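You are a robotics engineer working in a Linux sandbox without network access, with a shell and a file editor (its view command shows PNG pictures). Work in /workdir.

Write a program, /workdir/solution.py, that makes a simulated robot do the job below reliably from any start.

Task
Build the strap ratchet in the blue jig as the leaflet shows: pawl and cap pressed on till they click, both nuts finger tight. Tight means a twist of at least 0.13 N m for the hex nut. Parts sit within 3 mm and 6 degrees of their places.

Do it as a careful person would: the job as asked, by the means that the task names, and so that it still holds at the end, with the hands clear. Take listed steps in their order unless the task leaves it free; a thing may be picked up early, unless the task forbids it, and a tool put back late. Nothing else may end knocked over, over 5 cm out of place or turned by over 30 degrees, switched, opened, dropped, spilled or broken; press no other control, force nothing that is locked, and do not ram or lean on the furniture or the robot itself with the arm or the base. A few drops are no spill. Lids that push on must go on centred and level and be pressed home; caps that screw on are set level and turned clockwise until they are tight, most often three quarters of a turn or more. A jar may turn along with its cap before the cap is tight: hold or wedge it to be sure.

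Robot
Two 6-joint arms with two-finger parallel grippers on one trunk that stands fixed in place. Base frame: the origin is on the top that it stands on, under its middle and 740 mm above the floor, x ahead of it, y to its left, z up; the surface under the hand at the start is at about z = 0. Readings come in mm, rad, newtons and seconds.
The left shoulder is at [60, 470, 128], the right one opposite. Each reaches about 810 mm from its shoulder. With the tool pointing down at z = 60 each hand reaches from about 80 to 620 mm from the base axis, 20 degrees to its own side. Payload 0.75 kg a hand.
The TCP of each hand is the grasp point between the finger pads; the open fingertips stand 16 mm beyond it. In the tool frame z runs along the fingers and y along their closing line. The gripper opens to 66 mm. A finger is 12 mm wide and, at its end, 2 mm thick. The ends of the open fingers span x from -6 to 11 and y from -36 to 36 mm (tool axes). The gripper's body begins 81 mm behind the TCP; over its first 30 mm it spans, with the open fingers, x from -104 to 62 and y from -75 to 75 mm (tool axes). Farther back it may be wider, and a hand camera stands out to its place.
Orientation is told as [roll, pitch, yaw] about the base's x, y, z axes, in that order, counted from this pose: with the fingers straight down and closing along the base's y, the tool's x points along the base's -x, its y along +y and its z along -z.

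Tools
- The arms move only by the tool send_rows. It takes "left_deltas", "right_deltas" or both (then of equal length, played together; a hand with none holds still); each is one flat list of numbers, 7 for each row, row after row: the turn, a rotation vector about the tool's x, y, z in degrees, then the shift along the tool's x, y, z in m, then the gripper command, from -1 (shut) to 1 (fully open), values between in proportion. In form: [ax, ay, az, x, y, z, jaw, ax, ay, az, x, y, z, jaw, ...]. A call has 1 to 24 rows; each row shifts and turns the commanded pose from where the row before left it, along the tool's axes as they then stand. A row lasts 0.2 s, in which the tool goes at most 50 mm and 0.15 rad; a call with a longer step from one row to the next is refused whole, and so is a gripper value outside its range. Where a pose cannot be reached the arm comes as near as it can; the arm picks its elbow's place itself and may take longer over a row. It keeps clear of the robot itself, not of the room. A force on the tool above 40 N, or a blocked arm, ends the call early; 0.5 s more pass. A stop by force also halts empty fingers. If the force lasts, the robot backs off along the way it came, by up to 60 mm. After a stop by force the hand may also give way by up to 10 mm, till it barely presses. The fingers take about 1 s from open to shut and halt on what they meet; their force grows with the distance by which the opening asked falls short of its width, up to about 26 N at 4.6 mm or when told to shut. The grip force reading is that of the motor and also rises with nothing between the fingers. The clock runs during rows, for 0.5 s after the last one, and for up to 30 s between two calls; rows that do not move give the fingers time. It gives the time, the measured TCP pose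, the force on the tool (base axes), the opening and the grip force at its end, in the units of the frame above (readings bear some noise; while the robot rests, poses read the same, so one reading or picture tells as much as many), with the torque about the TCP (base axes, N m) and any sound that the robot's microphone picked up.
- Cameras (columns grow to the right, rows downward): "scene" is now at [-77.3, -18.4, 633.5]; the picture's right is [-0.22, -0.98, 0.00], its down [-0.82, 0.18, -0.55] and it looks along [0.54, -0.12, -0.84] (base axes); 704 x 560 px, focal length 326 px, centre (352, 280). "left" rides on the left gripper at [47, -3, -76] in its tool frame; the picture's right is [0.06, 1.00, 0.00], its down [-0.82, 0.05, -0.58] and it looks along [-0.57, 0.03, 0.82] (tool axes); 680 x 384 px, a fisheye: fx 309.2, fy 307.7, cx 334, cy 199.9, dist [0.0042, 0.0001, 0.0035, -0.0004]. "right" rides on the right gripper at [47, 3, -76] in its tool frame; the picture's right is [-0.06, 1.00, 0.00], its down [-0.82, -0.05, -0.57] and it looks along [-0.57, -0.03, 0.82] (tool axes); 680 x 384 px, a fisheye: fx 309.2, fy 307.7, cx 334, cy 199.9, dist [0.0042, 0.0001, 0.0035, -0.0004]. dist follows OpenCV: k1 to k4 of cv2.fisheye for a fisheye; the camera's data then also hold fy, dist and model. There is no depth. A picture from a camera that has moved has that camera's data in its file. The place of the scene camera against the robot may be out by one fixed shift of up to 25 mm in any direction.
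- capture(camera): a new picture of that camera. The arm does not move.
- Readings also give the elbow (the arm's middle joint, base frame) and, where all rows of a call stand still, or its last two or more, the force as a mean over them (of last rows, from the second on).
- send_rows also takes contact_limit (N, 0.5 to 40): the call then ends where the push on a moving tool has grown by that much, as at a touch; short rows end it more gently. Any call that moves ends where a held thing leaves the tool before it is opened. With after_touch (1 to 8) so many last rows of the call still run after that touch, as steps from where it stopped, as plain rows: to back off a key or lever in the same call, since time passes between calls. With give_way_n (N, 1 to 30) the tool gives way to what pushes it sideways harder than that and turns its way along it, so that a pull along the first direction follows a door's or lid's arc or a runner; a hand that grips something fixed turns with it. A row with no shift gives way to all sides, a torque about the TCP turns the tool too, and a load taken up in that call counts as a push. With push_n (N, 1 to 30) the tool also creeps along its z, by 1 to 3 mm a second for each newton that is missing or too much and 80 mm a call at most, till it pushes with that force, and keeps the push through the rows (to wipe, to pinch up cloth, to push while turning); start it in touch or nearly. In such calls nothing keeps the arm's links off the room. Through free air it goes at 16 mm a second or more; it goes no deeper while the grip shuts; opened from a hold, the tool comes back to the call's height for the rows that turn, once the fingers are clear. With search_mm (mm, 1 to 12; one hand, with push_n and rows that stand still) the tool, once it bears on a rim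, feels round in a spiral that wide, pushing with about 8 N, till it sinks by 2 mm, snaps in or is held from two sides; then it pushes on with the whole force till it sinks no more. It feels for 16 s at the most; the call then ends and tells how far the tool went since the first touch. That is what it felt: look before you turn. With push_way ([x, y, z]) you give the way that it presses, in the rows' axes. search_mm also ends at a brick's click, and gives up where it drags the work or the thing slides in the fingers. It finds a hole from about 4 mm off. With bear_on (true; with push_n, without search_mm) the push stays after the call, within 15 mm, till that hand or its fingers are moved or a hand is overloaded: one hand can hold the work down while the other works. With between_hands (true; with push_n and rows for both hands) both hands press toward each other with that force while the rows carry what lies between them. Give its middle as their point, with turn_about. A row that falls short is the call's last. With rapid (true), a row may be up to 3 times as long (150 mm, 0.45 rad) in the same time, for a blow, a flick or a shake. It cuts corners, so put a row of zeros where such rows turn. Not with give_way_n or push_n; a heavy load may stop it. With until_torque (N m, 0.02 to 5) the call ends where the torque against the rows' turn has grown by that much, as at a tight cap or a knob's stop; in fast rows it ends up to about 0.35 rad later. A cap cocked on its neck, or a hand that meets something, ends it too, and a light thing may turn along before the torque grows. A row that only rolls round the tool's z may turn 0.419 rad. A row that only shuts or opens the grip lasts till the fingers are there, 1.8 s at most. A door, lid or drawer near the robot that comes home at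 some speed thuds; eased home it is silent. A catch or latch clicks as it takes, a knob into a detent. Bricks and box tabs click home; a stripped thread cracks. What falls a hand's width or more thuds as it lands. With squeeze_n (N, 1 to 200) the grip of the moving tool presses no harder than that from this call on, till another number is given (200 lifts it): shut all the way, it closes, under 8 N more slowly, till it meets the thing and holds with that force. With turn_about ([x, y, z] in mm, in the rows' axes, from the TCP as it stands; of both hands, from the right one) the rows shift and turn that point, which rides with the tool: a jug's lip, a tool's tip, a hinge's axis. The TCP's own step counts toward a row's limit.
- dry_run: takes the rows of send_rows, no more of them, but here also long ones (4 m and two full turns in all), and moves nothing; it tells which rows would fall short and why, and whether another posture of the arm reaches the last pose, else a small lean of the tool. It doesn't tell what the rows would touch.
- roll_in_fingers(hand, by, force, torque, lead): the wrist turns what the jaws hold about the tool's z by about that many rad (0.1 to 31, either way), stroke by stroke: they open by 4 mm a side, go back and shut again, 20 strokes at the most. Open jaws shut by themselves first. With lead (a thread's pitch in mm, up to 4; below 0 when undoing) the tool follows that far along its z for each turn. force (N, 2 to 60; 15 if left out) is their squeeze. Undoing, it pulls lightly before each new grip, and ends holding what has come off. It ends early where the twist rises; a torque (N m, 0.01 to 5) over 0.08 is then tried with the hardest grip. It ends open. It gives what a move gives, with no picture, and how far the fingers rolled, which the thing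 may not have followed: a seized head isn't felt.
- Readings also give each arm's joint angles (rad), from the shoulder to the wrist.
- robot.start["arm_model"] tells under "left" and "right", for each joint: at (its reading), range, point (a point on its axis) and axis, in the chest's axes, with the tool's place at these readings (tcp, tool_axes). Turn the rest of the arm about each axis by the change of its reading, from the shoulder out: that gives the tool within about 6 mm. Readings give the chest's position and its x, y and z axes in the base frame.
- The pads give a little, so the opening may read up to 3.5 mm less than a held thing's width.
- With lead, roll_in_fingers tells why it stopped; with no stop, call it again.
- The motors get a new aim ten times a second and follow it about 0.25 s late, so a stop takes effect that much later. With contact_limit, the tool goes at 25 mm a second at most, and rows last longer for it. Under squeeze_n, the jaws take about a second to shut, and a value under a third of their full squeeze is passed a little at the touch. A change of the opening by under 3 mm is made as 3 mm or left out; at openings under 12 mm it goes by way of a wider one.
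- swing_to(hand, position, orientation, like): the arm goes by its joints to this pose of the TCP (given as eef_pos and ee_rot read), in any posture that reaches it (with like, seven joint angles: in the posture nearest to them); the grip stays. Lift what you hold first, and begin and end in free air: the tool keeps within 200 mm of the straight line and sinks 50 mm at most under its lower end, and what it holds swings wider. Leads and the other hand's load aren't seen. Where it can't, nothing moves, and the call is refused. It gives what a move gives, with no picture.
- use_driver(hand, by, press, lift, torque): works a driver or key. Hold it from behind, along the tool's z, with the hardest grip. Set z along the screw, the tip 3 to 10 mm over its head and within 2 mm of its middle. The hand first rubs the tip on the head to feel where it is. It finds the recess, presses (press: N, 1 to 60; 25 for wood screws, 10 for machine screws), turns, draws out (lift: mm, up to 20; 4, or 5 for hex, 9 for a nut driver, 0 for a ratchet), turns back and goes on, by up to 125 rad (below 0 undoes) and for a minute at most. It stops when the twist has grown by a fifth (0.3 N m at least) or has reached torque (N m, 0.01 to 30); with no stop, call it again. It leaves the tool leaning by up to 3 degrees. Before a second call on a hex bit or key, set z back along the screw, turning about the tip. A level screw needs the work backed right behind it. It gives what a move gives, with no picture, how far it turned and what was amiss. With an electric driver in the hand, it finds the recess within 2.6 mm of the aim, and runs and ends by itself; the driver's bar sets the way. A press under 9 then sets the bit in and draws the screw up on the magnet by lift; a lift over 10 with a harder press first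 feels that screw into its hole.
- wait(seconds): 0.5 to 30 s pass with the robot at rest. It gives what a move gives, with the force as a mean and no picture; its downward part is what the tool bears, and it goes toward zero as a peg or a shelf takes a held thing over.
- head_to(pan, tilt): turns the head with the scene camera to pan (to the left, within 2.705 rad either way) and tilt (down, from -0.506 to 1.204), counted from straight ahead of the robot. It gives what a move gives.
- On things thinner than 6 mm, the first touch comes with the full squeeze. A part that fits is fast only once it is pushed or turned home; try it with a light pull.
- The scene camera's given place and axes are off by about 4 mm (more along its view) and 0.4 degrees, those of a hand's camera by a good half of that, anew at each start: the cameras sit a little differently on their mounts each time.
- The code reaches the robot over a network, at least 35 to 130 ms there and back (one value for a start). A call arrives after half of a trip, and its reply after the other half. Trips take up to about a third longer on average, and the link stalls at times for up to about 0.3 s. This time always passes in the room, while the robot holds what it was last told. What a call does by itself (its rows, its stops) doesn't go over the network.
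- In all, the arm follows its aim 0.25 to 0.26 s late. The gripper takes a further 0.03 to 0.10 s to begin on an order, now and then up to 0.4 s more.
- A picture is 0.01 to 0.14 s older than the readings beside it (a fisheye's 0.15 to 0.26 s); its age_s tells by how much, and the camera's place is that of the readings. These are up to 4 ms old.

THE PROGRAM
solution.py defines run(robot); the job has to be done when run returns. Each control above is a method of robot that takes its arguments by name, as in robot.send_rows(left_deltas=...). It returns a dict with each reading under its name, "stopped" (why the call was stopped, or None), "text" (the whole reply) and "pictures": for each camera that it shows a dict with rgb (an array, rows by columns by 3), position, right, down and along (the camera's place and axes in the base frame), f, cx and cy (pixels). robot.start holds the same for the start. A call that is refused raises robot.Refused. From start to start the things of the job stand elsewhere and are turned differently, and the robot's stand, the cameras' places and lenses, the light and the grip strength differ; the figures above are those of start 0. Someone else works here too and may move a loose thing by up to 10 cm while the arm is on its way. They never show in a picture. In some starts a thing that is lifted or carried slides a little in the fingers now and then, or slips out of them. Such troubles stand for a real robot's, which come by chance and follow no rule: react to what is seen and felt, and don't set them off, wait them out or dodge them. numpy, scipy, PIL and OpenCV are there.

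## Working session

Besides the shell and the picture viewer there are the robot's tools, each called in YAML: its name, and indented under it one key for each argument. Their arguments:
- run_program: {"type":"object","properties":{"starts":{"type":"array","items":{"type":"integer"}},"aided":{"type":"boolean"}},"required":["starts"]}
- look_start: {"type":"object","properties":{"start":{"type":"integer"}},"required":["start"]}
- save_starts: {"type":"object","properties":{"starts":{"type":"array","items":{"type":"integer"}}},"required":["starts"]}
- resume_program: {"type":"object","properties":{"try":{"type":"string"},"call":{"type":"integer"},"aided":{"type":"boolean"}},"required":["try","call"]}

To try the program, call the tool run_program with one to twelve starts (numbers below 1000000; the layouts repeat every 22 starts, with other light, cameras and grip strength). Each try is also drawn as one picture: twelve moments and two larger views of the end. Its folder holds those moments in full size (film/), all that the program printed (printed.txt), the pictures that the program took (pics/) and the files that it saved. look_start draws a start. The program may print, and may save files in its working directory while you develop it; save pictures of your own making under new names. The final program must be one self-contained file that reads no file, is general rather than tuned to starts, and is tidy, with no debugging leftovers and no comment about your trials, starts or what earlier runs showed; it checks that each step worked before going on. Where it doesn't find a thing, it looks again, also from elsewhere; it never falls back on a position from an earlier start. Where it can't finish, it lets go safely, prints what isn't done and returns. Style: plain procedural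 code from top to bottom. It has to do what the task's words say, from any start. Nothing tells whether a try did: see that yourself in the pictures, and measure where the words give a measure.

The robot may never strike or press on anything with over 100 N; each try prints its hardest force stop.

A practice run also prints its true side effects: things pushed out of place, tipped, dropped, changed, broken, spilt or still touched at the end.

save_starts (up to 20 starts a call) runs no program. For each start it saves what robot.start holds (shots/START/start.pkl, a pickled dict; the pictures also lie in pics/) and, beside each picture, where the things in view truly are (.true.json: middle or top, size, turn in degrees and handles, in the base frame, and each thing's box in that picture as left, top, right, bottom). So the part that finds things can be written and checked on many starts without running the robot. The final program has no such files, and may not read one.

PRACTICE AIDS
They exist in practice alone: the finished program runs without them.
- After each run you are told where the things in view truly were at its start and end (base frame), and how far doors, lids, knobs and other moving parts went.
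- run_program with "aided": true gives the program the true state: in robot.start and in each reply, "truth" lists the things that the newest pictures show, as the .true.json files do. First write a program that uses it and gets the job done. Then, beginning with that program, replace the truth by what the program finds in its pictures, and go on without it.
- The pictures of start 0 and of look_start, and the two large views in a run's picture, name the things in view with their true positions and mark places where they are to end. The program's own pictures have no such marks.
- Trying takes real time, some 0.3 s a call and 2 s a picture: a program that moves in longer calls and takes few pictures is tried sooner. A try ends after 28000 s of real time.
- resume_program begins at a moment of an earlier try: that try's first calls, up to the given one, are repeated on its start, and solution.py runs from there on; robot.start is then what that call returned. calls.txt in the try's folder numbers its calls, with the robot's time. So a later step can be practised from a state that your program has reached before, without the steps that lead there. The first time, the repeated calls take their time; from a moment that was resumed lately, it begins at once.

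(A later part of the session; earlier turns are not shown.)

```bash
cd /workdir && cat src/c_arm.py src/d_look.py
```

```text
# ---------------------------------------------------------------- the arms
# The joints' zero points are off by some degrees. `told` poses are as the robot reads and takes them; all other poses
# are corrected by the offsets that calibrate() finds.

UPPER_ARM, FOREARM, HAND = 305.94, 299.9, 199.7
DOWN = np.diag([-1.0, 1, -1])
OPEN = 66.0
LIMITS = np.array([3.03, 1.41, 2.89, 3.03, 2.18, 3.03])
# How far ahead each joint has to be asked when it turns forward and back. Shoulder and elbow sag and have much play,
# so the tool comes to its place only where both turn forward at the end.
AHEAD_ON, AHEAD_BACK = np.array([[0, -3, -3, 0, 0, 0], [0, -36, -20, 0, 0, 0]]) / 1000

robot = None
arms = {}
cell = SimpleNamespace(sounds="")


class Trouble(Exception):
    """A step did not go as it should, and may be tried again."""


class Failure(Exception):
    """The job cannot go on."""


def forward(arm, q):
    """The tool's pose at these joint angles."""
    return (pose(arm.shoulder, q[0] * Z) @ pose(turn=q[1] * Y) @ pose(UPPER_ARM * Z, q[2] * Y)
            @ pose(FOREARM * Z, q[3] * Z) @ pose(turn=q[4] * Y) @ pose(HAND * Z, q[5] * Z))


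def joints(arm, T):
    """The joint angles, elbow up, for a pose of the tool or for each of many."""
    wrist = T[..., :3, 3] - HAND * T[..., :3, 2] - arm.shoulder
    waist, slope = np.arctan2(wrist[..., 1], wrist[..., 0]), np.arctan2(size(wrist[..., :2]), wrist[..., 2])
    far = size(wrist)
    upper = slope - np.arccos(np.minimum((UPPER_ARM ** 2 + far ** 2 - FOREARM ** 2) / (2 * UPPER_ARM * far), 1))
    fore = slope + np.arccos(np.minimum((FOREARM ** 2 + far ** 2 - UPPER_ARM ** 2) / (2 * FOREARM * far), 1))
    R = Rotation.from_euler("yz", np.c_[np.ravel(fore), np.ravel(waist)]).inv().as_matrix()
    R = R.reshape(T[..., :3, :3].shape) @ T[..., :3, :3]
    return np.array([waist, upper, fore - upper, np.arctan2(R[..., 1, 2], R[..., 0, 2]),
                     np.arccos(np.clip(R[..., 2, 2], -1, 1)), np.arctan2(R[..., 2, 1], -R[..., 2, 0])])


def strain(arm, T):
    """How ill a pose, or each of many, suits the arm: infinite where it is out of reach."""
    _, shoulder, elbow, twist, wrist, roll = np.abs(joints(arm, T))
    fits = (shoulder < 1.36) & (elbow > 0.3) & (elbow < 2.8) & (twist < 1.5) & (abs(wrist - 1.2) < 0.9) & (roll < 2.9)
    cost = 3 * (1.2 - elbow).clip(0) ** 2 + 3 * (elbow - 2.3).clip(0) + (roll - 2.4).clip(0)
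    return np.where(fits, cost + 0.5 * twist ** 2 + 0.03 * roll ** 2, np.inf)


def told_pose(reply, hand):
    return pose(reply[hand + "_eef_pos"], Rotation.from_euler("xyz", reply[hand + "_ee_rot"]).as_matrix() @ DOWN)


def tool(arm):
    """Where the tool is."""
    return forward(arm, joints(arm, arm.told) + arm.offsets)


def goal(arm):
    """Where the tool is asked to be."""
    return forward(arm, joints(arm, arm.aim) + arm.offsets)


def set_up(start):
    cell.reply = start
    for hand in ("left", "right"):
        told = told_pose(start, hand)
        shoulder = start["chest position"] + np.array(start["arm_model"][hand]["point"][1], float)
        mount = inv(told) @ camera_pose(start["pictures"][hand])
        arms[hand] = SimpleNamespace(hand=hand, side=np.sign(shoulder[1]), shoulder=shoulder, told=told, aim=told,
                                     offsets=np.zeros(6), told_mount=mount, mount=mount, jaw=OPEN,
                                     opening=start[hand + "_width"], held=None, grasp=None)
    for arm in arms.values():
        aim_anew(arm)
    cell.furniture = [(POLE, np.eye(4))] + [(ARM_BASE, pose(arm.shoulder * [1, 1, 0])) for arm in arms.values()]
    cell.assembly, cell.built, cell.loose, cell.stands, cell.sightings = JIG, [], [], [], []


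def take_in(reply, arm=None):
    """Notes the readings of a reply. Returns whether the arm's move was cut short."""
    for each in arms.values():
        each.told, each.opening = told_pose(reply, each.hand), reply[each.hand + "_width"]
        each.force = np.array(reply[each.hand + "_force"], float)
    cell.reply = reply
    cell.sounds += reply.get("heard") or ""
    short = bool(reply["stopped"]) or any("out of reach" in key for key in reply)
    if short and arm:
        arm.aim, arm.unsure = arm.told, True
    return short


def aim_anew(arm):
    """Asks for the pose that is read. After a stop or a push it is not known to the millimetre what was asked last."""
    position, orientation = cell.reply[arm.hand + "_eef_pos"], cell.reply[arm.hand + "_ee_rot"]
    arm.aim, arm.unsure = arm.told, False
    take_in(robot.swing_to(hand=arm.hand, position=position, orientation=orientation,
                           like=cell.reply[arm.hand + "_joint angles"]))


def rows_for(arm, start, aims):
    rows = []
    for a, b in zip([start] + aims, aims):
        step = six(inv(a) @ b)
        rows += [*np.degrees(step[3:]), *step[:3] / 1000, 2 * arm.jaw / OPEN - 1]
    return {arm.hand + "_deltas": [float(value) for value in rows]}


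def send(arm, path, rest=2, **options):
    """Leads the tool through these poses, one to a row, and lets it come to rest. Returns whether it got there."""
    aims = [forward(arm, np.clip(joints(arm, T) - arm.offsets, -3.03, LIMITS)) for T in path + path[-1:] * rest]
    while aims:
        reply = robot.send_rows(**rows_for(arm, arm.aim, aims[:24]), **options)
        arm.aim, aims = aims[:24][-1], aims[24:]
        short = take_in(reply, arm)
        if arm.held and (arm.opening < arm.held.width - 5 or "left the tool" in (reply["stopped"] or "")):
            name, arm.held, cell.spot = arm.held.name, None, tool(arm)[:3, 3]
            raise Trouble(f"the {name} slipped out of the fingers")
        if short:
            return False
    return True


def straight(a, b, step=30.0):
    """Poses along the straight line from a to b."""
    turn = turn_of(inv(a) @ b)
    n = int(max(size(b[:3, 3] - a[:3, 3]) / step, size(turn) / 0.12)) + 1
    return [moved(a @ pose(turn=turn * k / n), (b[:3, 3] - a[:3, 3]) * k / n) for k in range(1, n + 1)]


def thinned(path, step):
    """The poses, one to a row, that follow a path."""
    steps = [six(inv(p) @ q) for p, q in zip(path, path[1:])]
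    effort = np.cumsum([0] + [max(size(s[:3]) / step, size(s[3:]) / 0.12) + 1e-6 for s in steps])
    poses = []
    for k in np.interp(np.linspace(0, effort[-1], int(effort[-1]) + 2)[1:], effort, np.arange(len(path))):
        i = min(int(k), len(steps) - 1)
        poses.append(path[i] @ pose(steps[i][:3] * (k - i), steps[i][3:] * (k - i)))
    return poses


def move(arm, T, step=30.0, **options):
    return send(arm, straight(goal(arm), T, step), **options)


def shift(arm, by, step=30.0, **options):
    return move(arm, moved(goal(arm), by), step, **options)


def follow(arm, path, rest=2):
    """Leads the tool along the path from where it is. Each joint is asked to run ahead by as much as it trails."""
    qs, aims = np.array([joints(arm, T) for T in [tool(arm)] + path]), [goal(arm)]
    turns = np.diff(qs, axis=0)
    for q, turn in zip(qs, np.vstack([turns[:1], turns])):
        back = AHEAD_BACK * [1, size((forward(arm, q)[:3, 3] - arm.shoulder)[:2]) / 500, 1, 1, 1, 1]
        aims += straight(aims[-1], forward(arm, q + np.where(turn > 0, AHEAD_ON, back)), 46)
    if not send(arm, aims[1:], rest):
        raise Trouble(f"the {arm.hand} arm was stopped on its way")


def set_jaw(arm, opening, **options):
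    arm.jaw = float(np.clip(opening, 0, OPEN))
    send(arm, [goal(arm)], **options)


def raised(arm, T, height):
    """The pose above T at this height, swung and drawn in so far that the shoulder turns forward on the way down."""
    up = max(height - T[2, 3], 0)
    most, inward = joints(arm, T)[1] - 0.0007 * min(up, 50) + 1e-6, unit((arm.shoulder - T[:3, 3]) * [1, 1, 0])
    T = moved(T, up * Z)
    for _ in range(900):
        _, shoulder, elbow, _, wrist, _ = joints(arm, T)
        if elbow > 0.25 and shoulder < most and wrist < 2.11:
            break
        share = np.clip(up / 40 - 1.5, 0, 1) * (wrist < 2.11)
        T = moved(about(T[:3, 3], 0.002 * (1 - 0.7 * share) * np.cross(Z, inward)) @ T, share * inward)
    return T


def descent(arm, T, height):
    """The poses, one to a row, down from this height to T, slowing down at the end."""
    return [raised(arm, T, T[2, 3] + up) for up in [*np.arange(height - T[2, 3], 40, -18), 30, 18, 9, 3, 0]]


def come_to(arm, T):
    """Comes down to T, from a little above it."""
    path = descent(arm, T, tool(arm)[2, 3])
    follow(arm, straight(tool(arm), path[0], 12) + path[1:])


def rise(arm, by):
    now = tool(arm)
    follow(arm, thinned([raised(arm, now, now[2, 3] + z) for z in np.linspace(0, by, 12)], 12))
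    if arm.unsure:
        aim_anew(arm)


def route(arm, a, b, height, tuck):
    """The poses up from a, across at this height by an even turn of the joints, and down to b. With tuck the hand is
    drawn in toward the shoulder by that share on the way."""
    up, down = [raised(arm, a, z) for z in np.linspace(a[2, 3], max(height, a[2, 3]), 12)], descent(arm, b, height)
    ends, across = [np.r_[joints(arm, T), T[2, 3]] for T in (up[-1], down[0])], []
    for k in np.linspace(0, 1, 40):
        *q, z = ends[0] + (ends[1] - ends[0]) * k
        T = forward(arm, q)
        inward = (arm.shoulder - T[:3, 3]) * [1, 1, 0] * tuck * min(1, 6 * k, 6 - 6 * k)
        across.append(raised(arm, moved(T, (z - T[2, 3]) * Z + inward), 0))
    return thinned([a] + up, 25) + thinned(across, 36) + down[1:]


def leeway(arm, path, enough=25.0):
    """How far the hand and what it holds stay from the furniture at each pose of a path."""
    points = gripper_points(arm.jaw)
    if arm.held:
        points = np.r_[points, apply(arm.grasp, arm.held.shape["corners"])]
    return np.array([clearance(apply(T, points), cell.furniture, enough) for T in path])


def travel(arm, T, height=170.0):
    """Goes up, across with the hand and what it holds above this height, and down to T, round the furniture."""
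    if arm.held:
        height = max(height, 145 + max(U[2, 3] - apply(U @ arm.grasp, arm.held.shape["corners"])[:, 2].min()
                                       for U in (tool(arm), T)))
    if size((T - tool(arm))[:2, 3]) < 20 and size(turn_of(inv(T) @ tool(arm))) < 0.15:
        return follow(arm, straight(tool(arm), T, 14))
    routes, enough = [], leeway(arm, [tool(arm), T]).min() - 2
    for more, tuck in ((0, 0), (0, 0.15), (60, 0), (0, 0.3), (60, 0.3), (140, 0)):
        path = route(arm, tool(arm), T, height + more, tuck)
        routes.append((leeway(arm, path).min(), path))
        if routes[-1][0] >= enough:
            break
    gap, path = max(routes, key=lambda found: found[0])
    if len(routes) > 1: say("   route", len(routes), "gap %.0f of %.0f" % (gap, enough))  #D
    if gap < min(enough, 3):
        raise Trouble(f"the {arm.hand} arm finds no free way")
    follow(arm, path)


def park(arm):
    turn = Rotation.from_euler("z", arm.side * 0.45).as_matrix() @ DOWN
    travel(arm, pose(arm.shoulder * [1, 1, 0] + (230, arm.side * 110, 260), turn))


def use(arm):
    """Gets the other arm out of this one's way."""
    for other in arms.values():
        if other is not arm and tool(other)[1, 3] * other.side < 560:
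            park(other)


def steer(arm, T, point):
    """One small move of the tool's `point` toward where it lies at T: sideways by the wrist, down by the shoulder."""
    now = tool(arm)
    q, asked, to, used = joints(arm, now), joints(arm, goal(arm)), apply(T, point), [1, 3, 4, 5]

    def miss(turns):
        U = forward(arm, q + turns)
        return np.r_[to - apply(U, point), turn_of(T @ inv(U))[2]]

    need = np.zeros(6)
    rates = np.array([miss(need) - miss(1e-4 * e) for e in np.eye(6)[used]]).T * 1e4
    need[used] = np.linalg.solve(rates, miss(need))
    if need[1] < 0.001:
        need[1], need[3:] = 0, np.linalg.solve(rates[[0, 1, 3], 1:], miss(0)[[0, 1, 3]])
    else:
        need[1] += max(q[1] - asked[1] - 0.008, 0)
    return move(arm, forward(arm, asked + need), 8)


def wiggle(arm, radius):
    """Leads the fingertips round in a small circle, by the wrist."""
    start, angles = goal(arm), np.arange(14) * np.pi / 4
    turns = radius / HAND * np.minimum(angles / 2 + 0.5, 1)[:, None] * np.c_[np.cos(angles), np.sin(angles), 0 * angles]
    send(arm, [start @ about(-HAND * Z, turn) for turn in turns] + [start])


def lag(arm):
    """How far the tool stays above where it is asked to be: a measure of how hard it bears on something."""
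    return tool(arm)[2, 3] - goal(arm)[2, 3]


# ---------------------------------------------------------------- measuring

def look(arm):
    """A new picture of the hand's camera, with the camera's pose and the fingers that hide a part of it."""
    time.sleep(0.15)
    picture = robot.capture(camera=arm.hand)["pictures"][arm.hand]
    return dict(picture, hand=arm.hand, joints=joints(arm, arm.told), eye=tool(arm) @ arm.mount,
                cover=fingers(inv(arm.mount), arm.opening))


def before_camera(picture, things):
    return picture["cover"] + [(part, inv(picture["eye"]) @ T) for part, T in things]


def measure(picture, part, T, doubt, others=(), reaches=(5, 3, 2), start=None):
    """Fits a part that is expected at T. Returns its pose, the covariance and the share of its edges found."""
    view = inv(picture["eye"])
    fit, covariance, found = refine(picture, part, view @ (T if start is None else start),
                                    before_camera(picture, others), view @ T, doubt, reaches)
    return picture["eye"] @ fit, covariance, found


def gradients(picture):
    """The products of the picture's slopes, from which the contrast across any direction follows."""
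    tones = tones_of(picture)
    if "slopes" not in latest:
        soft = cv2.GaussianBlur(tones, (0, 0), 1.2)
        gx, gy = (cv2.Sobel(soft, cv2.CV_32F, *order) / 8 for order in ((1, 0), (0, 1)))
        latest["slopes"] = np.dstack([(gx * gx).sum(2), 2 * (gx * gy).sum(2), (gy * gy).sum(2)])
    return latest["slopes"]


def search(picture, part, guesses, reach, others=()):
    """Slides each guess over the picture by up to `reach` pixels. Returns scores and poses, the best first."""
    steps = np.arange(-reach, reach + 1, 2.0)
    slides = np.array(list(product(steps, steps)))
    cover, results = before_camera(picture, others), []
    for guess in guesses:
        T = inv(picture["eye"]) @ guess
        points, tangents = visible_edges(picture, part, T, cover)
        if len(points) < 8:
            continue
        some = np.linspace(0, len(points) - 1, min(len(points), 130 if reach else 900)).astype(int)
        uv, n, lengths = project_edges(picture, T, points[some], tangents[some])
        slopes = sample(gradients(picture), uv + slides[:, None])
        contrast = np.sqrt(np.einsum("ijk,jk->ij", slopes, np.c_[n[:, 0] ** 2, n.prod(1), n[:, 1] ** 2]).clip(0))
        scores = contrast / (contrast + 0.03) @ lengths / lengths.sum()
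        middle = apply(T, points.mean(0))
        ways = np.cross(unit(middle), [X, Y])
        rates = pixels(picture, middle + np.cross(ways, middle) * 1e-3) - pixels(picture, middle)
        turn = np.linalg.solve(rates.T * 1e3, slides[scores.argmax()]) @ ways
        results.append((scores.max(), picture["eye"] @ pose(turn=turn) @ T))
    return sorted(results, key=lambda result: -result[0])


def nearer(picture, T, middle, factor):
    """The pose with its point `middle` at another distance from the camera."""
    return moved(T, (apply(T, middle) - picture["eye"][:3, 3]) * (factor - 1))


# ---------------------------------------------------------------- calibration

def overview():
    """Finds the blue jig and the leaflet's page with the scene camera, to within some centimetres."""
    for pan, tilt in ((0, 1.0), (0.3, 0.9), (-0.3, 0.9)):
        robot.head_to(pan=pan, tilt=tilt)
        time.sleep(0.2)
        picture = robot.capture(camera="scene")["pictures"]["scene"]
        keep("scene", dict(picture, eye=camera_pose(picture)))  #D
        cell.jig = cell.jig_guess = jig_in_scene(picture)
        if cell.jig is not None:
            cell.furniture.append((LEAFLET, leaflet_in_scene(picture)))
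            return
    raise Trouble("the jig is not in sight")


def scene_values(picture, image, points):
    return sample(image, pixels(picture, apply(inv(camera_pose(picture)), points)))


def jig_in_scene(picture):
    grid = np.stack(np.meshgrid(np.arange(100, 560, 2.0), np.arange(-400, 400, 2.0), 12.0), -1)[:, :, 0]
    red, green, blue = np.moveaxis(scene_values(picture, picture["rgb"], grid).astype(float), -1, 0)
    count, labels = cv2.connectedComponents(((blue > 1.2 * red) & (blue > 1.05 * green)).astype(np.uint8))
    for k in range(1, count):
        middle, sides, angle = cv2.minAreaRect(grid[labels == k][:, :2].astype(np.float32))
        if 240 < max(sides) < 330 and 55 < min(sides) < 130:
            yaw = wrap(np.radians(angle + 90 * (sides[1] > sides[0])) + np.pi / 2, np.pi) - np.pi / 2
            return flat(*middle, 0, yaw) @ pose(-7 * X)
    return None


def leaflet_in_scene(picture):
    """The pose at which the page is white inside its border and not outside of it."""
    tones = cv2.GaussianBlur(tones_of(picture), (0, 0), 1.5)
    paper = (tones[..., 0] - 2.5 * np.abs(tones[..., 1])).clip(0.3, 1.2)
    inner, outer = (loop(np.array([(-210, -97, 0), (210, -97, 0), (210, 37, 265), (-210, 37, 265)])
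                         + k * np.array([(1, 0.45, 0.9), (-1, 0.45, 0.9), (-1, -0.45, -0.9), (1, -0.45, -0.9)]))[::9, :3]
                    for k in (7, -7))
    places = np.array(list(product(range(420, 800, 6), range(-400, 400, 6), [0])))
    best = (-np.inf, None)
    for yaw in np.radians(np.arange(-114, -65, 3)):
        inside, outside = (scene_values(picture, paper, places[:, None] + apply(flat(0, 0, 0, yaw), points)).mean(1)
                           for points in (inner, outer))
        k = np.argmax(inside - outside)
        best = max(best, ((inside - outside)[k], flat(*places[k], yaw)), key=lambda result: result[0])
    return best[1]


def viewpoint(arm, point, yaw, distance, lean=0.0, aside=0.0, slant=0.3):
    """A tool pose from which the camera sees the point at this distance, `slant` rad off the tool's axis, swung
    toward the shoulder as far as the arm and the furniture ask; None if there is none."""
    R = Rotation.from_euler("xyz", (aside, -lean, yaw)).as_matrix() @ DOWN
    wish = pose(point - R @ (arm.mount[:3, 3] + distance * np.array([-np.sin(slant), 0, np.cos(slant)])), R)
    for swing in np.arange(0, 0.8, 0.1):
        T = raised(arm, about(point, swing * np.cross(unit((point - arm.shoulder) * [1, 1, 0]), Z)) @ wish, 150)
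        if strain(arm, T) < np.inf and leeway(arm, [T], 40)[0] > 30:
            return T
    return None


def bearing(arm, point):
    return np.arctan2(*(point - arm.shoulder)[1::-1])


def find_mount(arm, pictures):
    """Finds the camera's place on the gripper from the open fingertips."""
    tips, told, results = fingertips_shape(arm.opening), inv(arm.told_mount), []
    for picture in pictures:
        picture = dict(picture, eye=np.eye(4), cover=[])
        guess = search(picture, tips, [moved(told, k * Z) for k in (-6, -3, 0, 3, 6)], 22)[0][1]
        guess = pose(guess[:3, 3], told[:3, :3])
        fit, _, found = measure(picture, tips, told, spread(3.5, 0.003), reaches=(6, 4, 2), start=guess)
        results.append((found, six(inv(told) @ fit)))
    fit = np.median([fit for found, fit in results if found >= np.median([r[0] for r in results])], 0)
    arm.tip_mount = arm.mount = inv(told @ pose(fit[:3], fit[3:]))


def fit_arms():
    """Fits the joints' offsets, the cameras' mounts and the jig's pose to all the sightings of the jig."""
    doubts = np.r_[25, 25, 3, 0.1, np.tile([0.015] * 3 + [0.04] * 3 + [0.5] * 3 + [0.003] * 3, 2)]

    def unpack(u):
        v = u * doubts
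        cell.jig = flat(*(cell.jig_guess[:3, 3] + v[:3]), yaw_of(cell.jig_guess) + v[3])
        for arm, w in zip(arms.values(), v[4:].reshape(2, 12)):
            arm.offsets, arm.mount = w[:6], getattr(arm, "tip_mount", arm.told_mount) @ pose(w[6:9], w[9:])

    def misses(u):
        unpack(u)
        return np.concatenate([u] + [
            weight @ six(inv(forward(arms[hand], q + arms[hand].offsets) @ arms[hand].mount @ seen) @ cell.jig)
            for hand, q, seen, weight in cell.sightings])

    unpack(least_squares(misses, np.zeros(len(doubts)), loss="soft_l1", f_scale=2, ftol=1e-4).x)


def sight_jig(arm, picture, sure):
    """Adds the jig's pose in this picture to the sightings."""
    turns, factors = ((0,), (1,)) if sure else (np.arange(-3, 4) * 0.03, (0.93, 0.965, 1, 1.035, 1.07))
    fits = []
    for way in (0,) if cell.sightings else HALF_TURNS:
        guesses = [nearer(picture, cell.jig @ about(7 * X, (a + way) * Z), 15 * Z, k) for a in turns for k in factors]
        fits += [measure(picture, JIG, T, spread(20, 0.15), reaches=(7, 5, 3, 2))
                 for _, T in search(picture, JIG, guesses, 30 if sure else 64)[:3]]
    T, covariance, found = max(fits, key=lambda fit: fit[2], default=(None, None, 0))
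    say("sight", arm.hand, np.array([fit[2] for fit in fits])); keep("sight", picture)  #D
    if found > 0.6:
        if T[:3, 0] @ cell.jig_guess[:3, 0] < 0:
            cell.jig_guess = cell.jig_guess @ about(7 * X, np.pi * Z)
        weight = np.linalg.cholesky(np.linalg.inv(covariance + spread(0.5, 0.003))).T
        cell.sightings.append((arm.hand, joints(arm, arm.told), inv(picture["eye"]) @ T, weight))
        fit_arms()
    return found > 0.6


def calibrate(arm):
    """Looks at the jig from several sides to learn the arm's offsets."""
    pictures, seen = [], 0
    for yaw, lean, aside, distance in ((0, 0, 0, 290), (0.9, 0.2, 0, 240), (0.3, -0.15, 0.3, 220), (-0.9, 0.2, 0, 240),
                                       (-0.3, 0.5, -0.3, 220), (0, 0.1, 0, 200)):
        middle = apply(cell.jig, (7, 0, 15))
        T = viewpoint(arm, middle, bearing(arm, middle) / 2 + yaw, distance, lean, aside)
        if T is not None:
            travel(arm, T)
            pictures.append(look(arm))
            seen += sight_jig(arm, pictures[-1], seen > 1)
    if seen < 3:
        raise Trouble(f"the {arm.hand} camera does not find the jig")
    find_mount(arm, pictures)
    fit_arms()
    return pictures
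```

```bash
cd /workdir && cat src/e_find.py src/f_plan.py
```

```text
# ---------------------------------------------------------------- finding the parts

# The least and the most brightness, red over green and green over blue of a paint.
STEEL, BLACK = ((0.6, -0.2, -0.08), (9, 0.3, 0.3)), ((0, -0.2, -0.15), (1.05, 0.3, 0.3))
BRASS, ORANGE, RED = ((0.4, -0.1, 0.45), (9, 0.65, 2)), ((0.3, 0.7, 0.33), (9, 2, 2)), ((0.3, 0.55, -0.3), (9, 2, 0.33))
LYING = np.pi / 2

# Per part: its paint, the height and radii of its rings, the turns in which it looks different, and the tilts and
# spins with which it may rest when it does not stand. A part that could pass for a piece of another comes after it.
LOOKS = {
    "lower handle arm": (STEEL, 4, (11.45, 20), np.arange(36) * np.pi / 18, []),
    "lower frame plate": (BRASS, 4, (11.45, 21), np.arange(36) * np.pi / 18, []),
    "upper frame plate": (BRASS, 4, (11.45, 21), np.arange(36) * np.pi / 18, []),
    "upper handle arm": (STEEL, 4, (11.45, 20), np.arange(36) * np.pi / 18, []),
    "wheel": (STEEL, 4, (11.4, 23), np.arange(36) * np.pi / 36, []),
    "spool": (STEEL, 9.8, (15,), np.arange(8) * np.pi / 8, [(LYING + 0.05, np.pi / 2)]),
    "grip": (ORANGE, 70, (6.2, 13.9), [0], [(LYING, 0)]),
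    "sleeve": (BRASS, 54, (6.3, 9.45), [0], [(LYING, 0)]),
    "pawl": (RED, 12.9, (3.1, 8.9), ANY_TURN, [(LYING, 1.72), (LYING, -0.95)]),
    "cap": (BLACK, 11, (15.35,), [0], [(0.45, 0), (LYING, 0)]),
    "nut": (STEEL, 12, (6, 10.2), ANY_TURN[:4], list(product((0.4, 0.75), (0, np.pi / 6))) + [(LYING, np.pi / 6)]),
}
TABLE = np.array([(x, y, 0) for x in range(0, 650, 30) for y in range(-630, 631, 30)
                  if np.hypot(x - 60, abs(y) - 470) < 680], float)
SKINS = {name: skin(part, 3) for name, part in SHAPES.items()}

# Where the parts lie on their stands.
STANDS = ((BOARD, [("wheel", flat(x, 0, 21, a)) for x in (-60, 40) for a in HALF_TURNS]),
          (REST, [("lower handle arm", flat(-57.5, 110, 21, 0)), ("lower frame plate", flat(50, 35, 21, np.pi)),
                  ("upper frame plate", flat(50, -40, 21, np.pi)), ("upper handle arm", flat(-57.5, -115, 21, 0))]))


def standing(without=None):
    """All that stands on the table, as pairs of shape and pose."""
    return (cell.furniture + [(cell.assembly, cell.jig)]
            + [(part.shape, part.pose) for part in cell.loose if part is not without])


def forget(part):
    cell.loose = [other for other in cell.loose if other is not part]


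def painted(tones, paint):
    colours = np.concatenate([tones[..., :1], tones[..., 1:] / (tones[..., :1] + 0.1)], -1)
    return ((colours > paint[0]) & (colours < paint[1])).all(-1)


def from_above(picture):
    """The picture as a camera in its place would take it looking straight down: the rays, the tones and the edges,
    as vectors that turn twice as fast as the edges do."""
    tones = tones_of(picture)
    if "above" not in latest:
        steps = np.arange(-340, 340) / 300
        rays = np.stack(np.meshgrid(steps, steps, -1.0), -1)[:, :, 0]
        uv = pixels(picture, rays @ picture["eye"][:3, :3])
        inside = in_picture(picture, uv) & (size(rays) < 1.55)
        crop = np.ix_(inside.any(1), inside.any(0))
        tones = sample(tones, uv[crop])
        gx, gy = (cv2.Sobel(tones, cv2.CV_32F, *order) / 8 for order in ((1, 0), (0, 1)))
        edges = np.array([(gx * gx - gy * gy).sum(2), 2 * (gx * gy).sum(2)])
        edges *= inside[crop] / (np.hypot(*edges) + (0.03 * (tones[..., 0] + 0.3)) ** 2)
        latest["above"] = rays[crop], tones, edges
    return latest["above"]


def best_spots(picture, scores, least, z):
    """The points at the height z where the scores, seen from above, have their peaks and nothing known stands."""
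    eye, peaks = picture["eye"][:3, 3], (scores == cv2.dilate(scores, np.ones((21, 21)))) & (scores > least)
    points = eye + from_above(picture)[0][peaks][np.argsort(-scores[peaks])] * (eye[2] - z)
    points = points[~hidden(apply(inv(picture["eye"]), points), np.zeros(3), before_camera(picture, standing()))][:8]
    known = [(part.shape, part.pose) for part in cell.loose]
    return [point for point in points if clearance(point[None], known) > 0][:4]


def ring_spots(picture, radii, z):
    radii = np.array(radii) * 300 / (picture["eye"][2, 3] - z)
    x, y = np.meshgrid(*[np.arange(-int(radii.max()) - 3, int(radii.max()) + 4)] * 2)
    band = sum(np.exp(-((np.hypot(x, y) - r) / 1.2) ** 2) / r for r in radii)
    kernels = np.array([x * x - y * y, 2 * x * y]) * band / band.sum() / (x * x + y * y + 1e-6)
    scores = sum(cv2.filter2D(edges, -1, kernel) for edges, kernel in zip(from_above(picture)[2], kernels))
    return best_spots(picture, scores, 0.42 if len(radii) > 1 else 0.28, z)


def paint_spots(picture, paint):
    _, tones, edges = from_above(picture)
    share, detail, *common = (cv2.GaussianBlur(image.astype(np.float32), (0, 0), 2000 / picture["eye"][2, 3])
                              for image in (painted(tones, paint), np.hypot(*edges), *edges))
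    return best_spots(picture, share * (detail - np.hypot(*common)), 0.03, 10)


def middle_of(part):
    return apply(part.pose, part.shape["middle"])


def lowest(name, T):
    return apply(T, SHAPES[name]["corners"])[:, 2].min()


def shape_at(name, T):
    return LYING_SPOOL if name == "spool" and tilt_of(T) > 1 else SHAPES[name]


def fit_part(picture, name, T, things, tilt=0.005):
    """Fits a loose part from a rough pose, trying its turns. Returns the pose and the share of its edges found."""
    part, doubt = shape_at(name, T), restate(spread(8, [tilt, tilt, 0.25]), pose(turn=T[:3, :3].T))
    best = measure(picture, part, T, doubt, things, (6, 4, 2))
    if name in ("spool", "wheel") and tilt_of(T) < 1 and best[2] > 0.4:
        turned = search(picture, part, [best[0] @ pose(turn=k * np.pi / 14 * Z) for k in range(14)], 0, things)
        best = max([best] + [measure(picture, part, U, doubt, things, (4, 2)) for _, U in turned[:2]],
                   key=lambda fit: fit[2])
    return best[0], best[2]


def at_rest(name, T):
    """The pose T, righted or laid flat where it is nearly so."""
    tilt = tilt_of(T)
    rest = 0 if tilt < 0.6 else tilt if tilt < 1.2 else LYING + 0.05 * (name == "spool")
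    return about(apply(T, SHAPES[name]["middle"]), (rest - tilt) * unit(np.cross(Z, T[:3, 2]))) @ T


def fit_resting(picture, name, T, things):
    """Fits a loose part that stands or lies flat, or leans where that fits much better."""
    held, sure = fit_part(picture, name, at_rest(name, T), things)
    free, found = fit_part(picture, name, T, things, 0.15)
    leans = found > sure + 0.15 and size(turn_of(free @ inv(held))[:2]) > 0.1
    return (free, found) if leans else (at_rest(name, held), sure)


def paint_shows(picture, name, T, others=()):
    """The share of the part at T that is in view, if the picture has the part's paint there; else 0."""
    points = apply(inv(picture["eye"]) @ T, SKINS[name])
    uv = pixels(picture, points)
    shown = in_picture(picture, uv) & ~hidden(points, np.zeros(3), before_camera(picture, others))
    return shown.any() and shown.mean() * painted(np.median(sample(tones_of(picture), uv[shown]), 0), LOOKS[name][0])


def likeness(picture, name, T, found):
    """How well the picture shows the part at T, of whose edges that share was found."""
    part, shown = shape_at(name, T), paint_shows(picture, name, T)
    if shown < 0.6 or clearance(apply(T, SKINS[name]), [(JIG, cell.jig)], 0) < -4:
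        return 0.0
    upper = dict(part, edges=part["edges"][part["edges"][:, 2] > 4.5])
    if len(upper["edges"]) and found > 0.6 and measure(picture, upper, T, spread(0.3, 0.003), reaches=(2,))[2] < 0.55:
        return 0.0
    return found + 0.08 * ("lower" in name) - 0.2 * (1 - shown)


def upright_finds(picture, name):
    """The score, name, pose and camera's place for each place where the picture may show the part standing."""
    (_, height, radii, turns, _), finds = LOOKS[name], []
    floor = 14 if height == 4 else 4
    for spot in ring_spots(picture, radii, floor + height):
        for _, T in search(picture, SHAPES[name], [flat(*spot[:2], floor, a) for a in turns], 0)[:1]:
            T, found = fit_part(picture, name, T, standing())
            finds.append((likeness(picture, name, T, found), name, levelled(T), picture["eye"][:3, 3]))
    return finds


def judge(picture, name, T):
    """The same for one rough pose."""
    T, found = fit_resting(picture, name, T, standing())
    return likeness(picture, name, T, found) * (-12 < lowest(name, T) < 30), name, T, picture["eye"][:3, 3]


def fallen_finds(picture, name, spots):
    """The same for the part lying or leaning at these spots, a long one also with either of its ends there."""
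    part, finds = SHAPES[name], []
    ends = np.unique(np.array([-1, 0, 1]) * max(part["middle"][2] - 12, 0))
    stances = [pose(turn=Rotation.from_euler("ZYZ", (a, *stance)).as_matrix()) @ pose(end * Z - part["middle"])
               for a in np.arange(0, 2 * np.pi, 0.131 if len(ends) > 1 else 0.262) for stance in LOOKS[name][4]
               for end in ends]
    for spot in spots:
        guesses = [moved(T, (*spot[:2], -lowest(name, T))) for T in stances]
        reach = int(3500 / size(spot - picture["eye"][:3, 3]))
        finds += [judge(picture, name, T) for _, T in search(picture, shape_at(name, stances[0]), guesses, reach)[:4]]
    return finds


def sort_out(finds, names, least):
    """The parts of these names that the finds show, each in a place of its own, and the names that are left."""
    parts, names = [], list(names)
    for score, name, T, eye in sorted(finds, key=lambda find: (list(LOOKS).index(find[1]), -find[0])):
        if name in names and score > least:
            middle = apply(T, [SHAPES[name]["middle"]])
            others = cell.furniture + [(part.shape, part.pose) for part in cell.loose + parts]
            if clearance(middle, others) > 8 and not hidden(middle, eye, others)[0]:
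                parts.append(SimpleNamespace(name=name, shape=SHAPES[name], pose=T))
                parts[-1].score = score  #D
                names.remove(name)
    return parts, names


def in_view(picture, points):
    """Which points of the table the picture shows from near and from steeply above."""
    local, cover = apply(inv(picture["eye"]), points), before_camera(picture, cell.furniture)
    seen = in_picture(picture, pixels(picture, local), 28) & (size(local) < min(1.3 * picture["eye"][2, 3], 450))
    for aside in (-22 * X, 22 * X, 22 * Y):
        seen[seen] = ~hidden(local[seen] + aside, np.zeros(3), cover)
    return seen


def find_stands(pictures):
    """Finds the board and the rest from the parts that lie on them."""
    for stand, slots in STANDS:
        guesses = [levelled(part.pose @ inv(slot)) for part in cell.loose for name, slot in slots if name == part.name]
        if guesses:
            points = apply(guesses[0], skin(stand, 40))
            views = sorted(pictures, key=lambda picture: -in_view(picture, points).sum())[:3]
            fits = [[measure(picture, stand, T, spread([3, 3, 1], [0.002, 0.002, 0.02]), standing(), (6, 3))
                     for picture in views] for T in guesses]
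            say("stand", np.array([sum(fit[2] for fit in some) for some in fits]))  #D
            T = max(max(fits, key=lambda some: sum(fit[2] for fit in some)), key=lambda fit: fit[2])[0]
            cell.stands.append((stand, flat(*T[:2, 3], 0, yaw_of(T))))


def list_views(lens):
    """The poses from which the hands can look down on the table, each with the points of it that it shows."""
    cell.views = []
    for arm, far, angle, turn in product(arms.values(), range(170, 600, 100), np.arange(-0.7, 1.8, 0.35), (0, 1.3, -1.3)):
        heading = -arm.side * angle
        T = viewpoint(arm, apply(flat(*arm.shoulder[:2], 0, heading), far * X), heading + turn, 330, slant=0.2)
        if T is not None and passable(arm, T):
            seen = in_view(dict(lens, eye=T @ arm.mount, cover=fingers(inv(arm.mount), OPEN)), TABLE)
            cell.views.append(SimpleNamespace(hand=arm.hand, pose=T, seen=seen, worth=1.0))


def look_from(arm, T):
    use(arm)
    arm.jaw = OPEN
    travel(arm, T)
    return look(arm)


def look_at(point, distance, arm=None):
    """A picture of the point from near, taken with this arm if it can, else with the nearer one."""
    for arm in sorted(arms.values(), key=lambda each: (each is not arm, size(point - each.shoulder))):
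        for turn in (0, 0.8, -0.8, 1.6, -1.6):
            T = viewpoint(arm, point, bearing(arm, point) + turn, distance, slant=0.25)
            if T is not None and passable(arm, T):
                return look_from(arm, T)
    return None


def sweep(names, unseen, pictures):
    """Adds to the pictures till the parts are found standing or the unseen points of the table have been seen.
    Returns the names of those not found, and all the finds."""
    finds, tried, hand = [], set(), None
    for picture in pictures:
        unseen = unseen & ~in_view(picture, TABLE)
    while True:
        parts, missing = sort_out(finds, names, 0.77)
        jobs = [job for job in product(range(len(pictures)), sorted(missing)) if job not in tried]
        view = max(cell.views, key=lambda view: (view.seen & unseen).sum() * view.worth * (1 + (view.hand == hand)))
        if jobs:
            tried.add(jobs[0])
            finds += upright_finds(pictures[jobs[0][0]], jobs[0][1])
        elif missing and (view.seen & unseen).sum() > 2:
            pictures.append(look_from(arms[view.hand], view.pose))
            keep("scan", pictures[-1])  #D
            hand, view.worth, unseen = view.hand, view.worth / 3, unseen & ~view.seen & ~in_view(pictures[-1], TABLE)
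        else:
            cell.loose += parts
            say("sweep", len(pictures), "unseen", unseen.sum(), "missing", missing, " ".join("%s %.2f" % (p.name[:7], p.score) for p in parts))  #D
            return missing, finds


def look_closer(name, hints, pictures, least):
    """Takes a near look at the hints, and where the pictures may show the part lying or leaning. Returns whether it
    is found."""
    for picture in pictures if LOOKS[name][4] else ():
        hints = hints + fallen_finds(picture, name, paint_spots(picture, LOOKS[name][0]))
    for hint in sort_out(hints, [name] * 5, 0.6)[0]:
        picture = look_at(middle_of(hint), 190)
        if picture:
            finds = [judge(picture, name, hint.pose)] + upright_finds(picture, name)
            finds += fallen_finds(picture, name, [middle_of(hint)])
            parts = sort_out(finds, [name], least)[0]
            say("hint", name, "%.2f" % hint.score, middle_of(hint), "near", " ".join("%.2f/%.0f" % (f[0], 57.3 * tilt_of(f[2])) for f in finds)); keep("hint", picture, name=name, T=(parts or [hint])[0].pose)  #D
            if parts:
                cell.loose += parts
                return True
    return False


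def seek(names, near=None, pictures=()):
    """Finds the parts of these names: first round the point `near`, then all over the table."""
    rounds = [(160, 0.78)] * (near is not None) + [(np.inf, 0.78), (np.inf, 0.68)]
    for radius, least in rounds:
        pictures = list(pictures)
        names, finds = sweep(names, size((TABLE - (0 if near is None else near))[:, :2]) < radius, pictures)
        if not cell.stands:
            find_stands(pictures)
        names, pictures = [name for name in names if not look_closer(name, finds, pictures, least)], ()
        if not names:
            return
    raise Failure("not found: " + ", ".join(names))


# ---------------------------------------------------------------- choosing a grasp

LEANS = (0, 0.17, -0.17, 0.35, -0.35, 0.52, -0.52)
# With other leans these parts would hide their seats from the camera.
FINE_LEANS = {"spool": LEANS[:6], "lower handle arm": LEANS[:4] + LEANS[5:6], "pawl": LEANS[:5], "nut": (0,)}
STEEP_LEANS = tuple(side * lean for lean in (0.7, 0.85, 1.0, 1.3, 1.57, 1.85) for side in (1, -1))

# Per part: the point between the pads, the height of the fingertips, the width there and the tool's turns on the part.
GRASPS = {
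    "spool": ((0, 0, 36), 24, 22, [a for a in ANY_TURN if abs(np.sin(a)) < 0.8]),
    "lower handle arm": ((115, 0, 28), 16, 12, [a for a in ANY_TURN if abs(np.sin(a)) > 0.9]),
    "wheel": ((0, 0, 2), -3.5, 48, [a + np.pi / 14 for a in np.arange(14) * np.pi / 7]),
    "lower frame plate": ((24, 0, 46), 34, 34, HALF_TURNS),
    "grip": ((0, 0, 30), 18, 28, ANY_TURN),
    "sleeve": ((0, 0, 28), 16, 19, ANY_TURN),
    "upper frame plate": ((46, 0, 2), -4, 37, HALF_TURNS),
    "upper handle arm": ((52, 0, 2), -4, 36, HALF_TURNS),
    "cap": ((0, 0, 7), 2.5, 31, ANY_TURN),
    "pawl": ((0, 0, 8.5), 4.5, 18, [a for a in ANY_TURN if np.cos(a + 0.35) < -0.8]),
    "nut": ((0, 0, 7), 2.5, 19, np.arange(6) * np.pi / 3),
}
PAD_X, TIP_Z = 3.8, 15.8


def grasp_pose(point, tips, turn, lean, pad=PAD_X):
    """The tool's pose that has the point between the pads and the lowest corner of the fingertips at this height, or
    no lower where the tool leans far."""
    corner = 5.2 * abs(np.sin(lean))
    beyond = (point[2] - tips - corner) / np.cos(lean) if abs(lean) < 0.6 else 6
    height = max(point[2], tips + corner + beyond * np.cos(lean))
    return flat(*point[:2], height, turn) @ pose(turn=-lean * Y) @ pose(turn=DOWN) @ pose((-pad, 0, beyond - TIP_Z))


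def passable(arm, T):
    """Whether the arm keeps clear of its own base and of the camera's pole round this pose."""
    if joints(arm, T)[2] < 2.3 and size(T[:2, 3]) > 200:
        return True
    T = moved(T, 4 * unit((arm.shoulder - T[:3, 3]) * [1, 1, 0]) - 5 * Z)
    over, there = (joints(arm, U) - arm.offsets for U in (raised(arm, T, 200), T))
    aims = [forward(arm, q) for q in [*np.linspace(joints(arm, arm.aim), over, 6)[1:], there]]
    answer = robot.dry_run(**rows_for(arm, arm.aim, aims))["text"]
    return "fall short" not in answer or "other arm" in answer


def room(T, opening, things, rise=60):
    """How far the gripper stays from the things on its way straight down to T."""
    points = apply(T, gripper_points(opening))
    if points[:, 2].min() < -4 or apply(T, BODY_SKIN)[:, 2].min() < 8:
        return 0
    return clearance(np.vstack([points + z * Z for z in np.linspace(0, rise, 4)]), things, 12)


def grasps(name, leans, T):
    """The tool's poses on a part that is taken or set down at the height and with the tilt of T."""
    point, tips, _, turns = GRASPS[name]
    if tips < 0 and T[2, 3] < 15:
        tips = -0.5
    if tilt_of(T) > 1.2:
        turns = np.arctan2(T[2, 1], T[2, 0]) + HALF_TURNS
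    return np.array([grasp_pose(point, tips, turn, lean, 0 if name == "nut" and not lean else PAD_X)
                     for turn, lean in product(turns, leans)])


def awkward_grasps(name, T):
    """Grasps that are good enough to get a part out of a tight spot: toward an end, at any turn, or canted."""
    half = SHAPES[name]["middle"][2]
    if tilt_of(T) > 1.2:
        ends = [0] + [k * half - GRASPS[name][0][2] for k in (0.4, 1.6) if half > 25]
        return np.array([pose(along * Z) @ G for along in ends for G in grasps(name, LEANS + STEEP_LEANS, T)])
    if name in ("spool", "pawl"):
        return np.array([pose(turn=a * Z) @ G for a in ANY_TURN[::6] for G in grasps(name, LEANS[:5], T)])
    return np.array([pose(along * X) @ G @ about(TIP_Z * Z, cant * X) for G in grasps(name, LEANS[:3], T)
                     for along in ((0, -25, 32) if "upper" in name else (0,)) for cant in (0, 0.13, -0.13, 0.25, -0.25)])


def effort(arm, places, holds, rise):
    """How ill it suits the arm to come down on each of the places (rows) with each of the grasps (columns)."""
    T = np.array(places)[:, None] @ holds
    lean, cant = np.arccos(np.clip(-T[..., 2, 2], -1, 1)), np.abs(T[..., 2, 1])
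    return strain(arm, T) + strain(arm, moved(T, rise * Z)) + np.where(lean < 1.1, 1.25 * lean + 3 * cant, np.inf)


def jaw_for(part):
    """How far the fingers open to come down round the part."""
    return OPEN if 0.1 < tilt_of(part.pose) < 1.2 and part.shape["middle"][2] > 25 else min(GRASPS[part.name][2] + 12, OPEN)


def plan(part, holds, places, dues, rise):
    """The best way to take the part with one of the grasps to one of the places, each with its due, from `rise` above.
    Returns its cost, and the arm, the grasp and the place."""
    hands, width = list(arms.values()), GRASPS[part.name][2]
    costs = np.array([effort(arm, [part.pose], holds, 35) + effort(arm, places, holds, rise)
                      + np.reshape(dues, (-1, 1)) for arm in hands])
    things, best, rooms = standing(part) + cell.stands, (np.inf, None), {}
    for h, p, g in zip(*np.unravel_index(np.argsort(costs, None), costs.shape)):
        arm, P, G = hands[h], places[p], holds[g]
        if costs[h, p, g] >= best[0]:
            break
        if (h, g) not in rooms:
            gap = room(part.pose @ G, jaw_for(part), things)
            rooms[h, g] = gap if gap > 1 and passable(arm, part.pose @ G) else 0
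        if rooms[h, g] and costs[h, p, g] + 6 / rooms[h, g] - 0.5 < best[0]:
            gap = min(rooms[h, g], 3 + room(P @ G, min(width + 8, OPEN), things, rise))
            if gap > 3 or gap == rooms[h, g]:
                if costs[h, p, g] + 6 / gap - 0.5 < best[0] and passable(arm, P @ G):
                    best = (costs[h, p, g] + 6 / gap - 0.5, (arm, G, P))
    return best


def free_spots(part, stance):
    """The poses in which the part, tilted as in `stance`, rests clear of everything on the table, each with a due for
    being near something or far away."""
    middle = apply(stance, part.shape["middle"])
    stance = moved(stance, -np.r_[middle[:2], lowest(part.name, stance)])
    things, outline, spots, dues = standing(part) + cell.stands, skin(part.shape, 12), [], []
    for x, y in product(range(125, 520, 35), range(-420, 421, 35)):
        for yaw in ANY_TURN[::2] if clearance(np.array([(x, y, 5)]), things) > 20 else ():
            gap = clearance(apply(flat(x, y, 0, yaw) @ stance, outline), things, 60)
            if gap > 18:
                spots.append(flat(x, y, 0, yaw) @ stance)
                far = size(((x, y, 0) - middle_of(part))[:2])
                dues.append(40 / gap + far / 500 + 2 * (far < 25))
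    return np.array(spots), np.array(dues)


def relay_spots(part, stance, holds, places, dues, rise):
    """The free spots that best suit going on with one of the grasps to one of the places, and their dues."""
    spots, own = free_spots(part, stance)
    costs = np.array([(effort(arm, places, holds, rise) + dues[:, None]).min(0) + effort(arm, spots, holds, 35)
                      for arm in arms.values()]).min(0)
    own += costs.min(1)
    some, things = np.argsort(own)[:500], standing(part) + cell.stands
    for k in some if tilt_of(stance) > 1.2 else ():
        own[k] += 5 * (room(spots[k] @ holds[costs[k].argmin()], OPEN, things) < 8)
    return spots[some], own[some]


def plans(part, places, rise):
    """The best ways to take the part to one of the places: straight there, else to stand on the table first, else to
    lie or stand better on it before that."""
    name, tilt, dues = part.name, tilt_of(part.pose), np.zeros(len(places))
    leans = FINE_LEANS.get(name, LEANS)
    yield plan(part, grasps(name, leans, part.pose), places, dues, rise)
    spots, dues = relay_spots(part, np.eye(4), grasps(name, leans, np.eye(4)), places, dues, rise)
    holds = grasps(name, LEANS + STEEP_LEANS * int(tilt > 0.3), pose(turn=part.pose[:3, :3]))
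    yield plan(part, holds, spots, dues, 25)
    if tilt > 1.2:
        spots, dues = relay_spots(part, at_rest(name, part.pose), holds, spots, dues, 25)
    yield plan(part, awkward_grasps(name, part.pose), moved(spots, 6 * Z), dues, 25)


def choose(name, places, rise):
    """The part of this name that gets to one of the places best, the stops that it needs on the table, and the way.
    Where a part lies and both its ends are alike, either may count as its top."""
    options = []
    for part in (part for part in cell.loose if part.name == name):
        either_end = name in ("grip", "sleeve", "nut") and tilt_of(part.pose) > 1.2
        for T in [part.pose] + [part.pose @ about(part.shape["middle"], np.pi * X)] * int(either_end):
            part.pose = T
            for stops, (cost, way) in enumerate(plans(part, places, rise)):
                options.append((cost + 3 * stops + size(T[:3, 3] - places[0][:3, 3]) / 500, T, part, stops, way))
                if way and (cost < 6 or not stops):
                    break
    _, T, part, stops, way = min(options, key=lambda option: option[0])
    part.pose = T
    if not way:
        forget(part)
        raise Trouble(f"no hand can get at the {name}")
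    return part, stops, way
```

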